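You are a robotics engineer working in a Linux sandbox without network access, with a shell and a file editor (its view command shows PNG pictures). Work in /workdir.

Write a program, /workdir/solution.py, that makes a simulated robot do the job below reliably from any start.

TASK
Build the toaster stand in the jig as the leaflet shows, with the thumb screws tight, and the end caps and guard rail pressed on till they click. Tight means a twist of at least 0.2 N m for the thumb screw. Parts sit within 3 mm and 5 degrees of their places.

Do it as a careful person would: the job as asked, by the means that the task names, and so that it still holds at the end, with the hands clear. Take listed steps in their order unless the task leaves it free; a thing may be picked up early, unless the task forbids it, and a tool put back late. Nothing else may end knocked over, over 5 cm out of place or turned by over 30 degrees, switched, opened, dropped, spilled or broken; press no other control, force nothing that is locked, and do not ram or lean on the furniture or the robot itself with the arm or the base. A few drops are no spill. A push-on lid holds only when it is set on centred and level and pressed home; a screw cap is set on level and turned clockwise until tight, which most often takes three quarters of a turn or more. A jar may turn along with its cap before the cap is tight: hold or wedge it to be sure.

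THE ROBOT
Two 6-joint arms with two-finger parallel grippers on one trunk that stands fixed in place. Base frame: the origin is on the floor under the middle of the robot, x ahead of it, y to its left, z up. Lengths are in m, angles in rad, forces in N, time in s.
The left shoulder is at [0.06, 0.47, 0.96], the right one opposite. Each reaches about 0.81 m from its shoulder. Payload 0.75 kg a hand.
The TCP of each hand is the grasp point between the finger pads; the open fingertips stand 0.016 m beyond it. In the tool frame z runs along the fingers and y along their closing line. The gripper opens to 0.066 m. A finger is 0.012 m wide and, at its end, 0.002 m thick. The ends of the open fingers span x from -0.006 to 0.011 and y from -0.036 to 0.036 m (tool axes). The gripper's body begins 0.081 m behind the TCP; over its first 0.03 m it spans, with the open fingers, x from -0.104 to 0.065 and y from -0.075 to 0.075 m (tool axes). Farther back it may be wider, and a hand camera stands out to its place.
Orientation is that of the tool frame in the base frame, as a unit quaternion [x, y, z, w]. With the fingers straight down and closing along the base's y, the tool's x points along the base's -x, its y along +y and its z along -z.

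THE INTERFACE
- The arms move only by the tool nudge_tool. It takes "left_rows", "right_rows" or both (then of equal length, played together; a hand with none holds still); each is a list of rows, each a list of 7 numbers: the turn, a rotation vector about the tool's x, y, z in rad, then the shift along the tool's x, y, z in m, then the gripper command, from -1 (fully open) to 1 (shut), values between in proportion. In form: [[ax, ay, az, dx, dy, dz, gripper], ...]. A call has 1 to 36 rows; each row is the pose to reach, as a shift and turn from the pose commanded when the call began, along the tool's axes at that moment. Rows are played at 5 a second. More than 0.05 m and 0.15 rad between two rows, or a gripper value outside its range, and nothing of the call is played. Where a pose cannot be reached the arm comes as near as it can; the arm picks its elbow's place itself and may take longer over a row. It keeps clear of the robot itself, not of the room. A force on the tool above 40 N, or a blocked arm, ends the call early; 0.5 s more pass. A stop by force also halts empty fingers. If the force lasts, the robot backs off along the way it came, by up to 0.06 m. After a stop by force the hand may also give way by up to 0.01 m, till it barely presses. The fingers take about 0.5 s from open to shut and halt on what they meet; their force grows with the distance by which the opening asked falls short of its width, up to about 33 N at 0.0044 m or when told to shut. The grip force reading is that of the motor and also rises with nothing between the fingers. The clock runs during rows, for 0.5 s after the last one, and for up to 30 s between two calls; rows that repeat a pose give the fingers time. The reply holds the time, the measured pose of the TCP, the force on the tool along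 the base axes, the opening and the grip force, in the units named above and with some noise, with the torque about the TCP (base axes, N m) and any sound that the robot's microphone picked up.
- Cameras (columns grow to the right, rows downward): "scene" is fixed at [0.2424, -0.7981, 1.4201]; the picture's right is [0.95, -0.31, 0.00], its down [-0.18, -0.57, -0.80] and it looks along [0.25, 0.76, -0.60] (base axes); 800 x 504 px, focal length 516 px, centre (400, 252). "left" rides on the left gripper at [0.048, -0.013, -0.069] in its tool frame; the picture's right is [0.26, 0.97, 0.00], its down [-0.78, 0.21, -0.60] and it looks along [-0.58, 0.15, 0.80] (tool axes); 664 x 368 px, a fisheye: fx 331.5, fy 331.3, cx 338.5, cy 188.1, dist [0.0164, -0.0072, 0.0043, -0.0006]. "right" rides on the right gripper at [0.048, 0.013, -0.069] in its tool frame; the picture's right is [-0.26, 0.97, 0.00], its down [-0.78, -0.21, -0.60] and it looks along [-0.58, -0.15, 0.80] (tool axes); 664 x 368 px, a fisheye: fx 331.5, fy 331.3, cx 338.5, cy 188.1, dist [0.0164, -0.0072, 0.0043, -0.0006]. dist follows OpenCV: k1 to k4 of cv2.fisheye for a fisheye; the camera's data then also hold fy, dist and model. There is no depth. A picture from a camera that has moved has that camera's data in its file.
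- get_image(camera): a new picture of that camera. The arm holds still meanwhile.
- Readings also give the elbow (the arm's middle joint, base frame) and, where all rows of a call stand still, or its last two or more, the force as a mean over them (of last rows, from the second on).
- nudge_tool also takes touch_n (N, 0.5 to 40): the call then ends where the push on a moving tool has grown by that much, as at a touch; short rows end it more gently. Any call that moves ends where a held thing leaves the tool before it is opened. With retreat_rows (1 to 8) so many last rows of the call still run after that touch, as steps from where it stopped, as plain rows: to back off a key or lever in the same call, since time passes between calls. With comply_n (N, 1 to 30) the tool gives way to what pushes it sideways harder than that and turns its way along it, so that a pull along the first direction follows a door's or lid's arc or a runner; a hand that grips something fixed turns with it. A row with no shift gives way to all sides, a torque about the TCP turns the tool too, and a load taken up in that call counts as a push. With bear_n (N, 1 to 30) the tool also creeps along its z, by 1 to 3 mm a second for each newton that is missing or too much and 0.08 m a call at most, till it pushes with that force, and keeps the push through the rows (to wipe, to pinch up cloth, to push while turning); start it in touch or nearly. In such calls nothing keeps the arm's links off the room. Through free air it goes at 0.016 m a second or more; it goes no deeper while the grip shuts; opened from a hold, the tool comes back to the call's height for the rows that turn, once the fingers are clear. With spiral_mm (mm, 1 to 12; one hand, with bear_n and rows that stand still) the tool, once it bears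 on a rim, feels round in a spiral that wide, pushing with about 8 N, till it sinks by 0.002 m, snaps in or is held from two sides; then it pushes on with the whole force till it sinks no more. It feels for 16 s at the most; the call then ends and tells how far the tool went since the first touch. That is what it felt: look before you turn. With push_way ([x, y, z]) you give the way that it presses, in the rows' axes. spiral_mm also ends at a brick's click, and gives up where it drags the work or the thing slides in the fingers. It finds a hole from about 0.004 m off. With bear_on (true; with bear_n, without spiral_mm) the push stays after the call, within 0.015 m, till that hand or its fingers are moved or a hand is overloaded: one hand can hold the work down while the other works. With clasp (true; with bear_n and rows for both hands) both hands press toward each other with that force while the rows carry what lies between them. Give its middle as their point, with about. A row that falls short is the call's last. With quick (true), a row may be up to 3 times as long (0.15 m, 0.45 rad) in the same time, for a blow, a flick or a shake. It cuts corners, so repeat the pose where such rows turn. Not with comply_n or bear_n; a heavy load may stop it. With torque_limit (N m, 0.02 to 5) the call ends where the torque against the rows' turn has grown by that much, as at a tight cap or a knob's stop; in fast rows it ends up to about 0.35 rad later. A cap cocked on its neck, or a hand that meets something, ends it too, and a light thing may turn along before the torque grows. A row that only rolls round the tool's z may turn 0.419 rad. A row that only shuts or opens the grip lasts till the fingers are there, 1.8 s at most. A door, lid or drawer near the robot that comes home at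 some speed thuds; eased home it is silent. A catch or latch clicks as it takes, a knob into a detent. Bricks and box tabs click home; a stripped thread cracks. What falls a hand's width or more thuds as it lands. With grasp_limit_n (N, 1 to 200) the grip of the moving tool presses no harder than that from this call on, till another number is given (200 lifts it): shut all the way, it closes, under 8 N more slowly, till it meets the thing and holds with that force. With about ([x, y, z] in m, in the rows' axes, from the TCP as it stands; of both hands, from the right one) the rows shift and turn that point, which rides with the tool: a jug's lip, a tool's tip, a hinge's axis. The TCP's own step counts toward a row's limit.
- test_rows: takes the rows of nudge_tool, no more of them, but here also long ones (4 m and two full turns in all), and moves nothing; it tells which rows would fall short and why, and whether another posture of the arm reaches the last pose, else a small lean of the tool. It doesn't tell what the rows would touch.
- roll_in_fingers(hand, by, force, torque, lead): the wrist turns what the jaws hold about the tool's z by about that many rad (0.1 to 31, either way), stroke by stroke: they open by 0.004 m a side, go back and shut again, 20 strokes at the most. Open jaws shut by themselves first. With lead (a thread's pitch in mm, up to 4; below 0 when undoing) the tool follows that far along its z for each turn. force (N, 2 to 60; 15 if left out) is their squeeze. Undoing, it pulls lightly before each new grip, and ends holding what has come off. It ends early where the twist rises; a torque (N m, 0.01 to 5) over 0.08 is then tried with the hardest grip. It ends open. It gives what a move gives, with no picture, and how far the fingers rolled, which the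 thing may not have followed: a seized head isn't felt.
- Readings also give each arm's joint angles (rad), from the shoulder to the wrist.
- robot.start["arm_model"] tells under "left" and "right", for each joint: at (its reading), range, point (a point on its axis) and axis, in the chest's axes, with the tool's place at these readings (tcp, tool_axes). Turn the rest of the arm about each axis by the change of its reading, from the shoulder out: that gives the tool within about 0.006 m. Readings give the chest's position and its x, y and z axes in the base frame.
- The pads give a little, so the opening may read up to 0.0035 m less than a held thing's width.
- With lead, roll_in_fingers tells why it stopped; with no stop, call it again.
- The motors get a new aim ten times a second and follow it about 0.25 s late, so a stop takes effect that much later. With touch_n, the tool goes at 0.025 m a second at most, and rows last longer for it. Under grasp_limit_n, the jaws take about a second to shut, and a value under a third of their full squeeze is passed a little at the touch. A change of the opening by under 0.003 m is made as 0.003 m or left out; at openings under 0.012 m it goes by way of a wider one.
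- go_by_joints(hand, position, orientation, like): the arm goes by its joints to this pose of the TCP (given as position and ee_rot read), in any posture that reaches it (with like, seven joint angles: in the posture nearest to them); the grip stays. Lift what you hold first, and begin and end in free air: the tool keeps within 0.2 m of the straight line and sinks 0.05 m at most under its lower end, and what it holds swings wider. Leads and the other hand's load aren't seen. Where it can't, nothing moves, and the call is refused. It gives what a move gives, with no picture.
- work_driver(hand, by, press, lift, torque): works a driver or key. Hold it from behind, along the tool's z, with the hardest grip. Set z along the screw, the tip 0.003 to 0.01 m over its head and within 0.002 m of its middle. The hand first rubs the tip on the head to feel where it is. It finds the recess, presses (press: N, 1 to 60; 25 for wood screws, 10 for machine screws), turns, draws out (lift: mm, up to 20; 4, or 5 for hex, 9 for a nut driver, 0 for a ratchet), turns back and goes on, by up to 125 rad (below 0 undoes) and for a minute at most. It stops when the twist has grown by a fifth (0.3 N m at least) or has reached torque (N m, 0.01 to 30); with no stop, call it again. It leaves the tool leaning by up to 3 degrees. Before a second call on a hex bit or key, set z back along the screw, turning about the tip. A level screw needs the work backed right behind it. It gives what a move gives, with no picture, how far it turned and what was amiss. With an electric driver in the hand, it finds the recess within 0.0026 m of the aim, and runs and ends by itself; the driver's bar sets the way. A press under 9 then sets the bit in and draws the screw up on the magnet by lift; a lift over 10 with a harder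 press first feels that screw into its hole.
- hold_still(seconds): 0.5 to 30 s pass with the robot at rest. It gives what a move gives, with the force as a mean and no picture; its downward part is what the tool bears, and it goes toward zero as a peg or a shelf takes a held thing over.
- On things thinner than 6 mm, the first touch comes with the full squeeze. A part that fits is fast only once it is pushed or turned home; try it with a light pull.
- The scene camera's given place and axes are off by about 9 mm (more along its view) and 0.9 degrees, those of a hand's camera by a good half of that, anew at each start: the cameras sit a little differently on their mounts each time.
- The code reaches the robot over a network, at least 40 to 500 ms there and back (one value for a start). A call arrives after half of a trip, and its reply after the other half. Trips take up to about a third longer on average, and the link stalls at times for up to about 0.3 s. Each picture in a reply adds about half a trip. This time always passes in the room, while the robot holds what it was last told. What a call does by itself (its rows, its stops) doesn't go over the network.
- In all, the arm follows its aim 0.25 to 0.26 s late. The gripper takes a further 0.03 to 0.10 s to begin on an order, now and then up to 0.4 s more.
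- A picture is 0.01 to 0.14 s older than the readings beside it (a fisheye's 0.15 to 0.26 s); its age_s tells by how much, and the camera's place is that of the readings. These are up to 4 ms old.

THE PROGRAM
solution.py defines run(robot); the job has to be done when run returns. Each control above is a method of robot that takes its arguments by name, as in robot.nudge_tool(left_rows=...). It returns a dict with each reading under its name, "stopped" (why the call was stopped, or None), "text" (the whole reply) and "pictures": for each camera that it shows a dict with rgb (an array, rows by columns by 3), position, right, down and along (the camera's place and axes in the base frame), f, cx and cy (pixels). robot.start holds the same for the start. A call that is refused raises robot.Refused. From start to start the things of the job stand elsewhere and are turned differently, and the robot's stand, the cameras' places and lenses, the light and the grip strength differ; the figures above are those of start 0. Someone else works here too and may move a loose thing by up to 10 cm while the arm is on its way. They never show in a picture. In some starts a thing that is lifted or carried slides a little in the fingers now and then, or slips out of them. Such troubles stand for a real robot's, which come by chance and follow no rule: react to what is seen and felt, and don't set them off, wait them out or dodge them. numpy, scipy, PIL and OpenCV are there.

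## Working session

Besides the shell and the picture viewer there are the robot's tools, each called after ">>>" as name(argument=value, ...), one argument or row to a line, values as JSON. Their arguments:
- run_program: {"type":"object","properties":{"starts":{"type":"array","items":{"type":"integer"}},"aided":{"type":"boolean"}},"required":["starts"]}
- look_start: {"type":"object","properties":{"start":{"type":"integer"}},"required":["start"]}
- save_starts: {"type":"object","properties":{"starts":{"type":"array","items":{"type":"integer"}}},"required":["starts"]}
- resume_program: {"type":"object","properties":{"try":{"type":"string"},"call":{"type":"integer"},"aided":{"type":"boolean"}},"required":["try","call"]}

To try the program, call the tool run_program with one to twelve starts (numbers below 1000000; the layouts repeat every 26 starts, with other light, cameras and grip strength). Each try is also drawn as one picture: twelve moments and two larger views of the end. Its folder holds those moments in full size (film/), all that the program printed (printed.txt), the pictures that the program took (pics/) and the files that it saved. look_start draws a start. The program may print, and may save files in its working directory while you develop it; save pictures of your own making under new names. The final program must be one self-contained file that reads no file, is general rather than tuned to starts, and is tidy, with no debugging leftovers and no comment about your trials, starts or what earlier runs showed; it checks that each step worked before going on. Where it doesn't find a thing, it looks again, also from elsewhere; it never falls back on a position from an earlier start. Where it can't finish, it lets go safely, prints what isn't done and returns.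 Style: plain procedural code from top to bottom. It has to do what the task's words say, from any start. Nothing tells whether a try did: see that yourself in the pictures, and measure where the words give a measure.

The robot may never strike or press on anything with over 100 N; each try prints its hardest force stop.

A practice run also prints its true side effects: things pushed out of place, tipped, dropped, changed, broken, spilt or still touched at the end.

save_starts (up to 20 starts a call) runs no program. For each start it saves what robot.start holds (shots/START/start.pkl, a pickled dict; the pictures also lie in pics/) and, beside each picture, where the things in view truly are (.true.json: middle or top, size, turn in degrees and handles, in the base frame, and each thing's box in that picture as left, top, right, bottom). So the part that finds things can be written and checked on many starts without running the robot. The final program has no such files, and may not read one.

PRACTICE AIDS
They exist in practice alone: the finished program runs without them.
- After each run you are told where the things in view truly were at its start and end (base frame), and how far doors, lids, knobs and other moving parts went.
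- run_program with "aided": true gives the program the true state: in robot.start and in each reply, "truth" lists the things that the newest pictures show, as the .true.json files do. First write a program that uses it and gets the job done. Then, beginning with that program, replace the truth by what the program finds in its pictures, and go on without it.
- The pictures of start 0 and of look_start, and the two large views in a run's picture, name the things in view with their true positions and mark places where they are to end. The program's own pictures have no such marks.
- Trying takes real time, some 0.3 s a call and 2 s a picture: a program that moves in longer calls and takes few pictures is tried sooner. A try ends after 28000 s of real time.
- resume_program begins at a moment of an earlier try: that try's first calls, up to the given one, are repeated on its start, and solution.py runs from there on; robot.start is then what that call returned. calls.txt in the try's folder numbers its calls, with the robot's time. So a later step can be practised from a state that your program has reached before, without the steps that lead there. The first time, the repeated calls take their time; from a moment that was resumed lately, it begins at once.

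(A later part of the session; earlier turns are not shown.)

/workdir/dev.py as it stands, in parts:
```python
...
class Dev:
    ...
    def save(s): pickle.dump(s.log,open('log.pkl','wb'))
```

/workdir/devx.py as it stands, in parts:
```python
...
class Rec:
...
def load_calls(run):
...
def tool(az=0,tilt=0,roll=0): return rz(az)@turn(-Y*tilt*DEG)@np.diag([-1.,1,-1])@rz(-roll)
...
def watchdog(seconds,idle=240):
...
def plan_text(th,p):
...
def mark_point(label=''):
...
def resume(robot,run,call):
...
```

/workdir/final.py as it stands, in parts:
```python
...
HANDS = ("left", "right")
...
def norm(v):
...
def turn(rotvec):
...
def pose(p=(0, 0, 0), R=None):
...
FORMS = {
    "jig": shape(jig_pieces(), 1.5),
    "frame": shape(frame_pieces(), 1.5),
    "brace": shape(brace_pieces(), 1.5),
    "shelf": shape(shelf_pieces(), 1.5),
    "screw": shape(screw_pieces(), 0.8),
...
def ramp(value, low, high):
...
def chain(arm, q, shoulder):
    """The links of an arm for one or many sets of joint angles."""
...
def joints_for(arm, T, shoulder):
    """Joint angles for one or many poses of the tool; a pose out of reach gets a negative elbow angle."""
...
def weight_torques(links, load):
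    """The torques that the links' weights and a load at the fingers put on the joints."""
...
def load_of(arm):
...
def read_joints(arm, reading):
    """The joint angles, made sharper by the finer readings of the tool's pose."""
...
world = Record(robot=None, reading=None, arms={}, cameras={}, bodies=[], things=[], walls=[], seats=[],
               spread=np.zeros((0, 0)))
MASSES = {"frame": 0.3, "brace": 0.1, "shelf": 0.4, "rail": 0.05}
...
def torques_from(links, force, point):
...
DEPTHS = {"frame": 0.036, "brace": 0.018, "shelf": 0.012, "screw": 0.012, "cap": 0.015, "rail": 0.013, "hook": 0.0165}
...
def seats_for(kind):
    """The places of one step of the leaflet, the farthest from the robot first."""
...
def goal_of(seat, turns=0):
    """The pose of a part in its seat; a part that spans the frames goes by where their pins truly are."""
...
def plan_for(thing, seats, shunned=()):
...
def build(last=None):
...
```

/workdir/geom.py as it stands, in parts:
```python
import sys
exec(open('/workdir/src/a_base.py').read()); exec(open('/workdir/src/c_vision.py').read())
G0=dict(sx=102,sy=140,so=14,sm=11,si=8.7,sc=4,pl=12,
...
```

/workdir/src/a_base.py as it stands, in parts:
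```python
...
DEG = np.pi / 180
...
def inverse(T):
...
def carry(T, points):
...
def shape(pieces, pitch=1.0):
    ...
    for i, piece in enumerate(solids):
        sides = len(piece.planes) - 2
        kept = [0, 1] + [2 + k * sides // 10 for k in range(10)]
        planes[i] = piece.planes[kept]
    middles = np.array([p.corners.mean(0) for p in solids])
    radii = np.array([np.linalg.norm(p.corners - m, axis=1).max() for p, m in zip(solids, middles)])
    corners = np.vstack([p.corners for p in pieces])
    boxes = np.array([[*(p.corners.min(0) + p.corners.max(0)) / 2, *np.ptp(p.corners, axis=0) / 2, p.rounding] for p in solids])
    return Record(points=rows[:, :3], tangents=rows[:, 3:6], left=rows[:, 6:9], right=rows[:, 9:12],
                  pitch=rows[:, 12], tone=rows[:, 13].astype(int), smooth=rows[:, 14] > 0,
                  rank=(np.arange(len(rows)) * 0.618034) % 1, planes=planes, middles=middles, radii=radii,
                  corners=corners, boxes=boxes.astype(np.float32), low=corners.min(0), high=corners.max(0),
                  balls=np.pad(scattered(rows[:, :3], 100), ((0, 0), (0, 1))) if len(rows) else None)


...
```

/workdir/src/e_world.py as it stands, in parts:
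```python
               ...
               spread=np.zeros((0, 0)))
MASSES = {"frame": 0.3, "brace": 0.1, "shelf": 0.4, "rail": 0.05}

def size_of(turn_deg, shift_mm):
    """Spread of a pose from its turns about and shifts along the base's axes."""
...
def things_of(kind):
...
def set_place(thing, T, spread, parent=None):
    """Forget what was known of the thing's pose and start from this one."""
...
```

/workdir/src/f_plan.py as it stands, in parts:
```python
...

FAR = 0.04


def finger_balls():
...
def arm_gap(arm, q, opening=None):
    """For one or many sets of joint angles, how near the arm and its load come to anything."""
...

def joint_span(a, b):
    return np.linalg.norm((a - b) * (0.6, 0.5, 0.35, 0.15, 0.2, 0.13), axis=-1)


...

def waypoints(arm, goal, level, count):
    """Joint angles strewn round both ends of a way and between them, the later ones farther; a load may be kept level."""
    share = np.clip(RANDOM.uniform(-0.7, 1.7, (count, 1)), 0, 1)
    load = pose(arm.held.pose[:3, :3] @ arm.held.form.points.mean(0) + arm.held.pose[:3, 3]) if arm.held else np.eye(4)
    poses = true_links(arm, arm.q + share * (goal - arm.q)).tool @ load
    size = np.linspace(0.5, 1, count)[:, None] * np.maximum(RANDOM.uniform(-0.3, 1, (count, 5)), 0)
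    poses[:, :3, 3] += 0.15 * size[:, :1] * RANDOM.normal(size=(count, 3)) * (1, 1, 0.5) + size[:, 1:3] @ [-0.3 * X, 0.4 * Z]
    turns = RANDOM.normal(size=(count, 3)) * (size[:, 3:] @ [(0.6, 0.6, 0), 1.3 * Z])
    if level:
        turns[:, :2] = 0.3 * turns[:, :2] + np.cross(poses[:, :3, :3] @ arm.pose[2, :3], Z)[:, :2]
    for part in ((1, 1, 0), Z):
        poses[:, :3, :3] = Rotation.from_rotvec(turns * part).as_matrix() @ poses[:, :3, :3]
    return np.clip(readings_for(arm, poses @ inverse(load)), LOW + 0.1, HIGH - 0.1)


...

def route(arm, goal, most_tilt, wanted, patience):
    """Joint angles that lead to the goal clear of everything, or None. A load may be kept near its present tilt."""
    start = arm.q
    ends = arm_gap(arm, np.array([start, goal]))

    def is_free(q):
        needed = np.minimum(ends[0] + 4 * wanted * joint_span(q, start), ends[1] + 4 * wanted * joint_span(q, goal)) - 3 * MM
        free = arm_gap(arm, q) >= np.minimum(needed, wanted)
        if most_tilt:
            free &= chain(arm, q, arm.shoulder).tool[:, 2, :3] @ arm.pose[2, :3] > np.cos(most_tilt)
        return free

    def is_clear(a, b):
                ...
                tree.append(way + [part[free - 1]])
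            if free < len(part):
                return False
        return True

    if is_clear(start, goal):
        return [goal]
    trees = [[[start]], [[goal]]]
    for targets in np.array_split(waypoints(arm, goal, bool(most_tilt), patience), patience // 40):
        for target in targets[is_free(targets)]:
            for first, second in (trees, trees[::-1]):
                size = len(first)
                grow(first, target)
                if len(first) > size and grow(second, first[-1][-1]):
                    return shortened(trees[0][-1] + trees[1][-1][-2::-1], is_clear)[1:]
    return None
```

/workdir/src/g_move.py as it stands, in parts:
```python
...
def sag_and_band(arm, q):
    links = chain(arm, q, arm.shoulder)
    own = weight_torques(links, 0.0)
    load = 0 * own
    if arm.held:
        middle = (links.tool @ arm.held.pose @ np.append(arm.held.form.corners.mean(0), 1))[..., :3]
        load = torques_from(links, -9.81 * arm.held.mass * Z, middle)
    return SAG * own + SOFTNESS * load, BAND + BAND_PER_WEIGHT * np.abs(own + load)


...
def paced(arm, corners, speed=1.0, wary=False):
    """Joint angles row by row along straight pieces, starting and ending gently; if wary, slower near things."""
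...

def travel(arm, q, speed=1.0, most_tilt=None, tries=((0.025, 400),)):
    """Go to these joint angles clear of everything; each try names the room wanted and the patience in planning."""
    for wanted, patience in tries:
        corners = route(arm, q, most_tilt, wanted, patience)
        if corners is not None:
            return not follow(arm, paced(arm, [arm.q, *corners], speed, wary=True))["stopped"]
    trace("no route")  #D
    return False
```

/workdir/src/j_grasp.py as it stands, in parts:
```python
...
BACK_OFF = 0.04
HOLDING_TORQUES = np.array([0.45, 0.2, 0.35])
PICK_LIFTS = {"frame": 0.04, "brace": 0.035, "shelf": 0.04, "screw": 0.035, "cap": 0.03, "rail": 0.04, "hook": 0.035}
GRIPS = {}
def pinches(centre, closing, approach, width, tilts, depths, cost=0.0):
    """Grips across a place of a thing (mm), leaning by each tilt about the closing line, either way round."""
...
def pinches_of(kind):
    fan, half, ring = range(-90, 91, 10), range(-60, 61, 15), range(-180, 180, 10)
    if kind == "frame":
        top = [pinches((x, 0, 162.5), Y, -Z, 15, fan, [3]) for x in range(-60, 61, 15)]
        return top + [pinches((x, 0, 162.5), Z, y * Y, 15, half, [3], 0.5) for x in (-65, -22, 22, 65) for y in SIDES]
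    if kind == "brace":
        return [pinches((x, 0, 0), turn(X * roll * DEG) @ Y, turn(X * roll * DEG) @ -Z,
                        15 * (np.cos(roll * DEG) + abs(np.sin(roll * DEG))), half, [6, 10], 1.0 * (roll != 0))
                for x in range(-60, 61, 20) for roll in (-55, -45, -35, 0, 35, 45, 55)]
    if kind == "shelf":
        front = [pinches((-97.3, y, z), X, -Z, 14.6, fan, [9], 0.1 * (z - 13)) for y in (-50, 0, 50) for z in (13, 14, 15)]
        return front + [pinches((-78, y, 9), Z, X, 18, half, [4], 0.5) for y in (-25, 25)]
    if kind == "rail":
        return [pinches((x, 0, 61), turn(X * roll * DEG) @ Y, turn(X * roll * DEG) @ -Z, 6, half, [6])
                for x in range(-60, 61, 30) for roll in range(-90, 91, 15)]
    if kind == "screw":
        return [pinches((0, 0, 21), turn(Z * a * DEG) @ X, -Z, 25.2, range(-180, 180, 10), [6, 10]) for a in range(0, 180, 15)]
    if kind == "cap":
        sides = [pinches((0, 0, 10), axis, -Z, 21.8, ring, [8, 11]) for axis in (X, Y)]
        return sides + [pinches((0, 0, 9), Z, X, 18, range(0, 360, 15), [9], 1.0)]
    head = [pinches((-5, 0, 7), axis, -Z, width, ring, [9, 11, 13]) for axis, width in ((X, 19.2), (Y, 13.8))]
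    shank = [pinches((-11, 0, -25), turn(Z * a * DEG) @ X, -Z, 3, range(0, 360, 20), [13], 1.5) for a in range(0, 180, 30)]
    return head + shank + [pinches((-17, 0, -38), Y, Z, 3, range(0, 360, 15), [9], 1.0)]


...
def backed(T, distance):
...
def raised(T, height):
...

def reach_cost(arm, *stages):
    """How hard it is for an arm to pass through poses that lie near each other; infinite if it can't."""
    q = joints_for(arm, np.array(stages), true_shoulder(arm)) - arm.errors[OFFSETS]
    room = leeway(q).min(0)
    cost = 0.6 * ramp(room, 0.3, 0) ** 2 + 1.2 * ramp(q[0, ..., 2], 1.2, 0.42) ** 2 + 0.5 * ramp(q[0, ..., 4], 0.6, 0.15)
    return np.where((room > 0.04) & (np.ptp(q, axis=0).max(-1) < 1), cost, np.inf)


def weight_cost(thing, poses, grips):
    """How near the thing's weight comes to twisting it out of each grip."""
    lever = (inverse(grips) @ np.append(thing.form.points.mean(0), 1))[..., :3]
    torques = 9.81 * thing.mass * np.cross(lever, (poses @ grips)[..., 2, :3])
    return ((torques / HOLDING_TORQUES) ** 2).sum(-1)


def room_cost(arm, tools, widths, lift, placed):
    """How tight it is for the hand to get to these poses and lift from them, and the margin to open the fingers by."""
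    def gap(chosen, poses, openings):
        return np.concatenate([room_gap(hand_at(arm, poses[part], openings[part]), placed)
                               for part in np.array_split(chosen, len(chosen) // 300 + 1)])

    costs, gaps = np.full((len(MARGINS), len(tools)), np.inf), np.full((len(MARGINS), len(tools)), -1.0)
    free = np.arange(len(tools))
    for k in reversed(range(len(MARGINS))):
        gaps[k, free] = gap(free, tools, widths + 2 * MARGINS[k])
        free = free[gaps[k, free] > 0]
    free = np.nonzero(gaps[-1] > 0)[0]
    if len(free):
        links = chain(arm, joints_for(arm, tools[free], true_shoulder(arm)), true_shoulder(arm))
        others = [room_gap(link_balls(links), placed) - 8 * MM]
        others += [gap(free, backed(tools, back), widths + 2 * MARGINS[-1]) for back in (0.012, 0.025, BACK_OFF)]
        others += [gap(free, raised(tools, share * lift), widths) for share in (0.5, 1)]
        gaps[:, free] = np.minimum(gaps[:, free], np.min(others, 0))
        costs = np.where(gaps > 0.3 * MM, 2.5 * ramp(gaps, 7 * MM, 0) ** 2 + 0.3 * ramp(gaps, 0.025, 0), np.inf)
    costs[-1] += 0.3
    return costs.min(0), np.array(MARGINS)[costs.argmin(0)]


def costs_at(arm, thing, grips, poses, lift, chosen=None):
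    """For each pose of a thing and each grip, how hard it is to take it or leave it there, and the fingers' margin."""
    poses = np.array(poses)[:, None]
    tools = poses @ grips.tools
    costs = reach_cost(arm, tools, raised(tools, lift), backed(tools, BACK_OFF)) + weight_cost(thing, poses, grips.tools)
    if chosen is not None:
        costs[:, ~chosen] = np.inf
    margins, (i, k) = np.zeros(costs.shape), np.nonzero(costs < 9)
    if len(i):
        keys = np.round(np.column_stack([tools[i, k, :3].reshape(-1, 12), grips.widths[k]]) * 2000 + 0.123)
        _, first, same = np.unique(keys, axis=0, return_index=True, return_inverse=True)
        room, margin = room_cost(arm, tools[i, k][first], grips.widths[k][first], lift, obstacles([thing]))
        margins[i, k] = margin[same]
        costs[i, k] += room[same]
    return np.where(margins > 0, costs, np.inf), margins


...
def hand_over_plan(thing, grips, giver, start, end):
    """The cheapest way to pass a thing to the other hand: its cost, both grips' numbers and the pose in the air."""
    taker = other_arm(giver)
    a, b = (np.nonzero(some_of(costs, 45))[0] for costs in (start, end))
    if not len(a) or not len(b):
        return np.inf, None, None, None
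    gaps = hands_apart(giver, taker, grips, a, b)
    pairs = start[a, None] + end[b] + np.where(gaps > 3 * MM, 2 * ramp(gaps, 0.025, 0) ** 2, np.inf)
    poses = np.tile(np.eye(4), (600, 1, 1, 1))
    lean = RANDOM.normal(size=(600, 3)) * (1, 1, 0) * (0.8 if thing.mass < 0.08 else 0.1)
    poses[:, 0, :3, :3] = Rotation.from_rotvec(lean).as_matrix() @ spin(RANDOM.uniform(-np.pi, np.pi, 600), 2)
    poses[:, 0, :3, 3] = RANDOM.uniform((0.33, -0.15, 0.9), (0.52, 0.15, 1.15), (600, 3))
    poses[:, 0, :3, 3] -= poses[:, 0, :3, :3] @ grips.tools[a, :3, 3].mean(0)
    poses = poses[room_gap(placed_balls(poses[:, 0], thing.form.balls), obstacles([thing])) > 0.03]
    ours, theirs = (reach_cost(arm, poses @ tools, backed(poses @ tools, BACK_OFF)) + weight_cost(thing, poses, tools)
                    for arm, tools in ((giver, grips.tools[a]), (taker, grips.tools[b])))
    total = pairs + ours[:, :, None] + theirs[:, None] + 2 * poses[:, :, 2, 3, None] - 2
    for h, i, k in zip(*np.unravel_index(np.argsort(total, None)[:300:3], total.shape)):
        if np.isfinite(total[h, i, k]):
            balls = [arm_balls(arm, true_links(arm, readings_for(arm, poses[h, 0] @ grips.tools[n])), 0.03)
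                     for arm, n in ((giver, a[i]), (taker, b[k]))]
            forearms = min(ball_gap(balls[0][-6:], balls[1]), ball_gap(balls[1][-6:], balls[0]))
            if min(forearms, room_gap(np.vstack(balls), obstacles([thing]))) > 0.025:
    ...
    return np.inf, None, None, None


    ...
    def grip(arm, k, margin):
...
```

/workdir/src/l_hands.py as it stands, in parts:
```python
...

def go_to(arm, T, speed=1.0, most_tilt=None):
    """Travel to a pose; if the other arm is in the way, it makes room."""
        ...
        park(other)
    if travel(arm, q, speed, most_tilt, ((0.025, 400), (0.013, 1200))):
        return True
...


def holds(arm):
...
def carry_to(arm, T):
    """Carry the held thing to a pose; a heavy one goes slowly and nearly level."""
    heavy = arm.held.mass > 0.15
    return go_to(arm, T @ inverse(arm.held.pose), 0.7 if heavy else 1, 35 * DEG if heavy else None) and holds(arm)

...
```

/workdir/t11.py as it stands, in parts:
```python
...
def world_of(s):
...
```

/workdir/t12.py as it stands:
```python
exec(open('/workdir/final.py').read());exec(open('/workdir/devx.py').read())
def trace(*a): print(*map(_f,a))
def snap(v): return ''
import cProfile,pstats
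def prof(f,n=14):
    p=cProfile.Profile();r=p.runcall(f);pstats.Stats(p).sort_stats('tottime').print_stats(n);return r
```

```bash
cd /workdir; cat > t16.py <<'E'
exec(open('/workdir/t12.py').read())
import glob
resume(None,'014_start10',175)
D=[]
for run in ['012_start10','012_start9','013_start10','013_start9','013_start6','013_start13','014_start10','014_start9','014_start6']:
    calls=load_calls(run);prev=calls[0][2]
    for n,(k,kw,r) in enumerate(calls[1:],1):
        if k!='nudge_tool': continue
        for h in HANDS:
            if h+'_rows' not in kw or r['stopped'] or r[h+'_finger_force']>5: continue
            arm=world.arms[h];q0=read_joints(arm,prev);q=read_joints(arm,r);rows=np.array(kw[h+'_rows'])
            if len(rows)<4: continue
            T0=chain(arm,q0,arm.shoulder).tool;Q=joints_for(arm,np.array([T0@pose(x[3:6],turn(x[:3])) for x in rows]),arm.shoulder)
            d=Q[-1]-Q[max(0,len(Q)-5)]
            if np.abs(d[1:3]).min()<.012 or (np.sign(d)!=np.sign(Q[-1]-Q[-3]))[1:3].any(): continue
            L=chain(arm,q,arm.shoulder);F=np.array(r[h+'_force']);own=weight_torques(L,0)
            D.append(np.r_[q,np.sign(d),own,torques_from(L,F,L.wrist),torques_from(L,F,L.tool[:3,3]),norm(F)])
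        prev=r
D=np.array(D);np.save('/tmp/D.npy',D);print(D.shape)
for name,o in(('wrist',18),('tcp',24)):
    for j in (1,2):
        s=D[:,6+j];A=np.c_[np.ones(len(D)),D[:,12+j],s,s*D[:,12+j]];y=D[:,o+j];c=np.linalg.lstsq(A,y,rcond=None)[0];print(name,j,c,'res',(A@c-y).std(),'sd',y.std())
for lo,hi in((.4,.8),(.8,1),(1,1.2),(1.2,1.5),(1.5,1.9),(1.9,3)):
    m=(D[:,2]>lo)&(D[:,2]<hi)
    print(lo,hi,[(s,'%d %.0f/%.0f'%(k.sum(),D[k,-1].mean(),D[k,-1].max())) for s in((1,1),(1,-1),(-1,1),(-1,-1)) for k in [m&(D[:,7]==s[0])&(D[:,8]==s[1])] if k.any()])
E
python t16.py
```

```text
(319, 31)
wrist 1 [ 0.096  0.096 -0.824 -0.233] res 0.4612690279633497 sd 2.2552368877531794
wrist 2 [ 0.007  0.027 -1.697  0.169] res 0.43744240235055837 sd 1.2016732072165854
tcp 1 [-1.156  0.214 -0.992  0.036] res 1.2966021412641686 sd 1.4656625914821055
tcp 2 [ 1.903 -0.597 -1.142 -0.473] res 1.2274504347584498 sd 3.009408894573916
0.4 0.8 [((1, -1), '2 21/23'), ((-1, 1), '1 29/29'), ((-1, -1), '2 7/7')]
0.8 1 [((1, -1), '26 17/22'), ((-1, 1), '8 24/27'), ((-1, -1), '6 10/16')]
1 1.2 [((1, -1), '19 15/19'), ((-1, 1), '24 18/24'), ((-1, -1), '5 7/8')]
1.2 1.5 [((1, 1), '5 6/9'), ((1, -1), '39 14/17'), ((-1, 1), '9 18/20')]
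1.5 1.9 [((1, 1), '10 5/6'), ((1, -1), '31 10/12'), ((-1, 1), '40 11/17'), ((-1, -1), '6 8/8')]
1.9 3 [((1, 1), '21 5/6'), ((1, -1), '5 9/10'), ((-1, 1), '46 9/13'), ((-1, -1), '14 6/9')]
```

```bash
cd /workdir; cat > t17.py <<'E'
exec(open('/workdir/t12.py').read())
from scipy.optimize import least_squares
resume(None,'014_start10',175);arm=world.arms['right']
D=np.load('/tmp/D.npy');L=chain(arm,D[:,:6],arm.shoulder);own=D[:,12:18];s=D[:,6:12]
def Jw(L): return np.cross(L.axes[...,1:3,:],L.wrist[...,None,:]-L.points[...,1:3,:])
J=Jw(L);G=J@np.swapaxes(J,1,2);y=D[:,19:21]
Fobs=np.einsum('nij,ni->nj',J,np.linalg.solve(G,y[...,None])[...,0])
def F(p,J,own,s,load=0,k=1):
    tau=np.stack([p[1]*own[...,1]-k*s[...,1]*(p[2]+p[3]*(own[...,1]+load[...,1])),-k*s[...,2]*(p[4]+p[5]*(own[...,2]+load[...,2]))],-1)+load[...,1:3]
    return np.einsum('nij,ni->nj',J,np.linalg.solve(J@np.swapaxes(J,1,2)+p[0]**2*np.eye(2),tau[...,None])[...,0])
r=least_squares(lambda p:(F(p,J,own,s,0*own)-Fobs).ravel(),[.05,.1,.8,.23,.6,.2],loss='soft_l1',f_scale=3);print(r.x,r.fun.std())
for q2,q3,m in((.9,1.2,.5),(1.,1.0,.5),(.5,1.82,.5),(.44,1.65,.5),(.7,1.4,.5),(1.03,.59,.1),(1.03,.59,0),(.9,.8,0),(.74,.8,.3),(.7,1,.3),(.7,1.2,.3)):
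    q=np.array([[0,q2,q3,0,1,0]]);l=chain(arm,q,arm.shoulder);o=weight_torques(l,0);ld=(weight_torques(l,m)-o)*(1.12 if m==.5 else 1)
    print(q2,q3,m,[round(norm(F(r.x,Jw(l),o,np.array([[0,a,b,0,0,0]]),ld,k)),0) for k in(1,1.3) for a,b in((-1,1),(1,-1))])
E
python t17.py
```

```text
[ 0.053  0.095  0.686  0.261  1.512 -0.037] 1.5736292549065005
0.9 1.2 0.5 [25.0, 16.0, 31.0, 22.0]
1.0 1.0 0.5 [28.0, 20.0, 34.0, 26.0]
0.5 1.82 0.5 [18.0, 11.0, 22.0, 14.0]
0.44 1.65 0.5 [19.0, 13.0, 23.0, 17.0]
0.7 1.4 0.5 [22.0, 15.0, 27.0, 19.0]
1.03 0.59 0.1 [30.0, 22.0, 37.0, 30.0]
1.03 0.59 0 [29.0, 21.0, 37.0, 29.0]
0.9 0.8 0 [27.0, 19.0, 33.0, 26.0]
0.74 0.8 0.3 [27.0, 22.0, 34.0, 30.0]
0.7 1 0.3 [24.0, 19.0, 30.0, 25.0]
0.7 1.2 0.3 [21.0, 16.0, 27.0, 22.0]
```

```bash
cd /workdir; python - <<'E'
s=open('src/j_grasp.py').read()
s=s.replace('''        front = [pinches((-97.3, y, z), X, -Z, 14.6, fan, [9], 0.1 * (z - 13)) for y in (-50, 0, 50) for z in (13, 14, 15)]
        return front + [pinches((-78, y, 9), Z, X, 18, half, [4], 0.5) for y in (-25, 25)]
''','''        rims = [pinches((x, 0, z), X, -Z, width, half, [9], 0.15 * (z - 13))
                for x, width in ((-97.3, 14.6), (91, 2)) for z in (13, 14, 15)]
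        return rims + [pinches((-86, 0, 9), Z, X, 18, half, [0])]
''')
s=s.replace('''HOLDING_TORQUES = np.array([0.45, 0.2, 0.35])
''','')
i=s.index('def weight_cost');j=s.index('def room_cost')
s=s[:i]+s[j:]
s=s.replace('''def reach_cost(arm, *stages):
    """How hard it is for an arm to pass through poses that lie near each other; infinite if it can't."""''','''def reach_cost(arm, mass, *stages):
    """How hard it is for an arm to take a load through poses that lie near each other; infinite if it can't."""''')
s=s.replace('''    return np.where((room > 0.04)''','''    cost += 5 * ramp(q[0, ..., 2] - least_bend(mass), 0.2, -0.5) ** 2
    return np.where((room > 0.04)''')
s=s.replace('''    costs = reach_cost(arm, tools, raised(tools, lift), backed(tools, BACK_OFF)) + weight_cost(thing, poses, grips.tools)
''','''    costs = reach_cost(arm, thing.mass, tools, raised(tools, lift), backed(tools, BACK_OFF))
    costs += weight_cost(thing, poses, grips.tools)
''')
s=s.replace('''    ours, theirs = (reach_cost(arm, poses @ tools, backed(poses @ tools, BACK_OFF)) + weight_cost(thing, poses, tools)
                    for arm, tools in''','''    ours, theirs = (reach_cost(arm, thing.mass, poses @ tools, backed(poses @ tools, BACK_OFF))
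                    + weight_cost(thing, poses, tools) for arm, tools in''')
open('src/j_grasp.py','w').write(s)

s=open('src/f_plan.py').read()
s=s.replace('''FAR = 0.04
''','''FAR = 0.04
HOLDING_TORQUES = np.array([0.5, 0.2, 0.4])
''')
s=s.replace('''def joint_span(''','''def weight_cost(thing, poses, grips):
    """How near the thing's weight comes to twisting it out of each grip."""
    lever = (inverse(grips) @ np.append(thing.form.centre, 1))[..., :3]
    torques = 9.81 * thing.mass * np.cross(lever, (poses @ grips)[..., 2, :3])
    return ((torques / HOLDING_TORQUES) ** 2).sum(-1)


def least_bend(mass):
    """With the elbow straighter than this, friction and a load together read as a force that stops the arm."""
    return 3.8 * mass - 0.4


def joint_span(''')
s=s.replace('''def waypoints(arm, goal, level, count):
    """Joint angles strewn round both ends of a way and between them, the later ones farther; a load may be kept level."""''','''def waypoints(arm, goal, count):
    """Joint angles strewn round both ends of a way and between them, the later ones farther; a heavy load stays level."""''')
s=s.replace("load = pose(arm.held.pose[:3, :3] @ arm.held.form.points.mean(0) + arm.held.pose[:3, 3]) if arm.held else np.eye(4)","load = pose(carry(arm.held.pose, arm.held.form.centre)) if arm.held else np.eye(4)")
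s=s.replace("    if level:\n","    if load_of(arm) > HEAVY:\n")
s=s.replace("FAR = 0.04\n","FAR, HEAVY = 0.04, 0.15\n")
s=s.replace('''def route(arm, goal, most_tilt, wanted, patience):
    """Joint angles that lead to the goal clear of everything, or None. A load may be kept near its present tilt."""
    start = arm.q
    ends = arm_gap(arm, np.array([start, goal]))
''','''def burdens(arm, q):
    """How much a load twists in the grip and strains the arm, and how far it leans from how it is now."""
    tools = chain(arm, q, arm.shoulder).tool
    twist = weight_cost(arm.held, tools @ arm.held.pose, inverse(arm.held.pose))
    lean = np.arccos(np.clip(tools[:, 2, :3] @ arm.pose[2, :3], -1, 1))
    return np.column_stack([twist / 0.35, (least_bend(arm.held.mass) - q[:, 2]) / 0.05, lean / (35 * DEG)])


def route(arm, goal, wanted, patience):
    """Joint angles that lead to the goal clear of everything and easy on a heavy load, or None."""
    start = arm.q
    ends = arm_gap(arm, np.array([start, goal]))
    bearable = 1 + np.maximum(burdens(arm, np.array([start, goal])).max(0), 0) if load_of(arm) > HEAVY else None
''')
s=s.replace('''        if most_tilt:
            free &= chain(arm, q, arm.shoulder).tool[:, 2, :3] @ arm.pose[2, :3] > np.cos(most_tilt)
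        return free
''','''        return free if bearable is None else free & (burdens(arm, q) < bearable).all(1)
''')
s=s.replace("waypoints(arm, goal, bool(most_tilt), patience)","waypoints(arm, goal, patience)")
open('src/f_plan.py','w').write(s)

s=open('src/g_move.py').read()
s=s.replace("def travel(arm, q, speed=1.0, most_tilt=None, tries=((0.025, 400),)):","def travel(arm, q, tries=((0.025, 400),)):")
s=s.replace("route(arm, q, most_tilt, wanted, patience)","route(arm, q, wanted, patience)")
s=s.replace("paced(arm, [arm.q, *corners], speed, wary=True)","paced(arm, [arm.q, *corners], 1 - load_of(arm), wary=True)")
s=s.replace("np.append(arm.held.form.corners.mean(0), 1)","np.append(arm.held.form.centre, 1)")
open('src/g_move.py','w').write(s)

s=open('src/l_hands.py').read()
s=s.replace("def go_to(arm, T, speed=1.0, most_tilt=None):","def go_to(arm, T):").replace("travel(arm, q, speed, most_tilt, ","travel(arm, q, ")
s=s.replace('''    """Carry the held thing to a pose; a heavy one goes slowly and nearly level."""
    heavy = arm.held.mass > 0.15
    return go_to(arm, T @ inverse(arm.held.pose), 0.7 if heavy else 1, 35 * DEG if heavy else None) and holds(arm)''','''    return go_to(arm, T @ inverse(arm.held.pose)) and holds(arm)''')
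open('src/l_hands.py','w').write(s)

s=open('src/a_base.py').read()
s=s.replace('''    return Record(points=rows[:, :3]''','''    centre = np.average(boxes[:, :3], 0, boxes[:, 3:6].prod(1)) if solids else None
    return Record(points=rows[:, :3]''')
s=s.replace("radii=radii,\n                  corners=corners, boxes","radii=radii, centre=centre,\n                  corners=corners, boxes")
open('src/a_base.py','w').write(s)
s=open('src/e_world.py').read()
s=s.replace('"shelf": 0.4','"shelf": 0.5')
open('src/e_world.py','w').write(s)
E
python build.py; cat > t18.py <<'E'
exec(open('/workdir/t11.py').read().split("if __name__")[0])
print({k:(FORMS[k].centre*1000).round(1) for k in DEPTHS})
for s in [0,1,2,3,6,8,10,12,13,14,16,17,19]:
    world_of(s)
    for kind in ('frame','brace'):
        seats=seats_for(kind);world.seats+=seats
        for e,th in zip(seats,things_of(kind)): e.thing=th;th.done=True;set_place(th,goal_of(e),size_of(1,1))
    th=things_of('shelf')[0];t=time.time();p=plan_for(th,seats_for('shelf'))
    print(s,(things_of('jig')[0].pose[:2,3]*1000).astype(int),plan_text(th,p) if p else None,'%.1fs'%(time.time()-t))
E
python t18.py
```

```text
{'frame': array([  0. ,   0.5, 104.1]), 'brace': array([0., 0., 0.]), 'shelf': array([-4.1,  0. ,  3.5]), 'screw': array([ 0. ,  0. , 16.3]), 'cap': array([0., 0., 9.]), 'rail': array([ 0. ,  0. , 49.5]), 'hook': array([-6.3,  0. , -2. ])}
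0 [603 -40] hand over 5.17 l t15 az-0 m9 [91 -1 23] -> r t90 az15 m9 [-85  -3   9] shelf 0.1s
1 [553 -40] hand over 4.98 l t0 az0 m9 [91 -3 22] -> r t90 az15 m9 [-85  -3   9] shelf 0.1s
2 [603 -90] hand over 5.05 l t15 az-0 m9 [91 -1 23] -> r t90 az0 m9 [-86  -3   9] shelf 0.1s
3 [ 573 -189] hand over 4.90 l t15 az2 m9 [91 -1 23] -> r t90 az3 m9 [-86   3   9] shelf 0.1s
6 [ 553 -190] hand over 5.34 l t15 az-0 m9 [91 -1 23] -> r t90 az0 m9 [-86   3   9] shelf 0.1s
8 [ 603 -140] hand over 5.62 l t30 az-0 m9 [91  2 24] -> r t90 az0 m9 [-86   3   9] shelf 0.1s
10 [ 553 -240] hand over 5.43 l t30 az-0 m9 [91  7 20] -> r t90 az0 m9 [-86   3   9] shelf 0.1s
12 [ 653 -190] hand over 5.70 l t30 az-1 m9 [91  7 20] -> r t90 az0 m9 [-86  -3   9] shelf 0.0s
13 [553 -90] hand over 5.70 l t15 az-0 m9 [91 -1 23] -> r t90 az0 m9 [-86  -3   9] shelf 0.1s
14 [ 553 -140] hand over 5.25 l t15 az2 m9 [91 -1 23] -> r t90 az-15 m9 [-85   3   9] shelf 0.1s
16 [ 603 -240] hand over 5.46 l t30 az-0 m9 [91  7 20] -> r t90 az0 m9 [-86  -3   9] shelf 0.1s
17 [ 603 -190] hand over 5.48 l t15 az-0 m9 [91 -1 23] -> r t90 az0 m9 [-86   3   9] shelf 0.1s
19 [ 653 -140] hand over 5.60 l t30 az-0 m9 [91  7 20] -> r t90 az0 m9 [-86  -3   9] shelf 0.0s
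```

```bash
cd /workdir; cat >> devx.py <<'E'
_resume=resume
def resume(robot,run,call):
    _resume(robot,run,call)
    for t in world.things: t.mass=MASSES.get(t.kind,.02)
E
cat > solution.py <<'E'
exec(open('/workdir/final.py').read());exec(open('/workdir/devx.py').read())
def run(robot):
    watchdog(1500);robot=Rec(robot);resume(robot,'014_start10',166)
    build('screw');mark_point('end')
E
```

```text
(no output)
```

>>> resume_program(
  try="014_start10",
  call=166,
)

```text
start 10: the program ran to its end; ended at 421 s after 14 calls; force stops 0; side effects: ts shelf is still touched; picture: runs/018_start10/film.png
truly, at the start (base frame, m): assembly jig middle [0.553, -0.24, 0.764], turned -90.0 degrees; side frame middle [0.468, -0.61, 0.851], turned 90.0 degrees; side frame middle [0.468, -0.675, 0.851], turned 90.0 degrees; cross brace middle [0.468, -0.468, 0.764], turned 0.0 degrees; cross brace middle [0.468, -0.512, 0.764], turned 0.0 degrees; cross brace middle [0.468, -0.556, 0.764], turned 0.0 degrees; steel shelf middle [0.473, 0.072, 0.77], turned 0.0 degrees; utensil hook middle [0.359, -0.227, 0.754], turned 81.0 degrees; utensil hook middle [0.368, -0.19, 0.784], turned -92.0 degrees; utensil hook middle [0.373, -0.102, 0.754], turned 161.0 degrees; utensil hook middle [0.368, -0.29, 0.784], turned -90.0 degrees; utensil hook middle [0.373, -0.403, 0.754], turned 101.0 degrees; guard rail middle [0.473, 0.215, 0.781], turned 0.0 degrees; thumb screw middle [0.308, -0.053, 0.749], turned 61.0 degrees; end cap middle [0.311, -0.272, 0.758], turned -90.0 degrees; thumb screw middle [0.285, -0.13, 0.758], turned -128.0 degrees
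truly, at the end (base frame, m): assembly jig middle [0.553, -0.24, 0.764], turned -90.0 degrees; side frame middle [0.553, -0.11, 0.854], turned -90.0 degrees; side frame middle [0.553, -0.37, 0.854], turned 90.0 degrees; cross brace middle [0.494, -0.239, 0.809], turned 90.0 degrees; cross brace middle [0.614, -0.239, 0.809], turned 90.0 degrees; cross brace middle [0.554, -0.24, 0.809], turned 90.0 degrees; steel shelf middle [0.329, 0.064, 0.88], turned -50.0 degrees; utensil hook middle [0.359, -0.227, 0.754], turned 81.0 degrees; utensil hook middle [0.368, -0.19, 0.784], turned -92.0 degrees; utensil hook middle [0.373, -0.102, 0.754], turned 161.0 degrees; utensil hook middle [0.368, -0.29, 0.784], turned -90.0 degrees; utensil hook middle [0.373, -0.403, 0.754], turned 101.0 degrees; guard rail middle [0.473, 0.215, 0.781], turned 0.0 degrees; thumb screw middle [0.308, -0.053, 0.749], turned 61.0 degrees; end cap middle [0.311, -0.272, 0.758], turned -90.0 degrees; thumb screw middle [0.285, -0.13, 0.758], turned -128.0 degrees
```

```bash
cd /workdir; cat runs/018_start10/log.txt | cut -c1-200
```

```text
166 0/1 CK shelf
166 0/1 PLAN shelf 1 hand over 4.98 l t15 az1 m9 [91 -1 23] -> r t90 az-15 m9 [-85   3   9] shelf
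168 5/1 pre-grasp shelf 1 (0.85 222) 
169 6/1 bring 0.30 -0.77
170 8/1 near (0.83 227) 
171 9/1 bring 0.87 0.28
172 11/1 shut 2.70 of 2.00
173 14/1 lifted 5.00 miss [-0.4 4.0 -10.7 4.6 0.1 -4.3]
174 16/2 held (0.67 107) [0.0 0.0 0.0 0.0 0.0 0.0] op 5.0 
174 16/2 CK shelf
174 16/2 PLAN shelf 1 hand over 3.71 l t15 az-1 m5 [92 -3 23] -> r t90 az-15 m9 [-85   3   9] shelf
176 25/2 held (0.50 135) [0.0 -0.0 0.0 0.0 -0.0 -0.0] op 4.3 
177 27/2 held (0.99 34) [0.2 0.4 0.4 -0.0 0.1 -0.2] op 4.3 
180 38/3 pre-grasp shelf 1 (0.36 353) 
180 38/3 TROUBLE not there
180 38/3 CK end
```

```bash
cd /workdir; ls; wc -l src/*.py devx.py
```

```text
__pycache__
ba0.py
ba1.pkl
ba1.py
ba2.py
build.py
clean.py
dev.py
devx.py
fake.py
final.py
fing.pkl
fing.py
fing2.py
geom.py
kin1.py
kin2.py
lg.py
pics
runs
sheet.py
shots
solution.py
src
start0
t1.py
t10.py
t11.py
t12.py
t13.py
t14.py
t15.py
t16.py
t17.py
t18.py
t2.py
t3.py
t4.py
t5.py
t6.py
t7.py
t8.py
t9.py
tr.py
v
   246 src/a_base.py
   129 src/b_forms.py
   253 src/c_vision.py
   125 src/d_arms.py
   253 src/e_world.py
   218 src/f_plan.py
   142 src/g_move.py
    80 src/h_look.py
   258 src/i_find.py
   232 src/j_grasp.py
    62 src/k_seats.py
   279 src/l_hands.py
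    88 src/m_job.py
   136 devx.py
  2501 total
```

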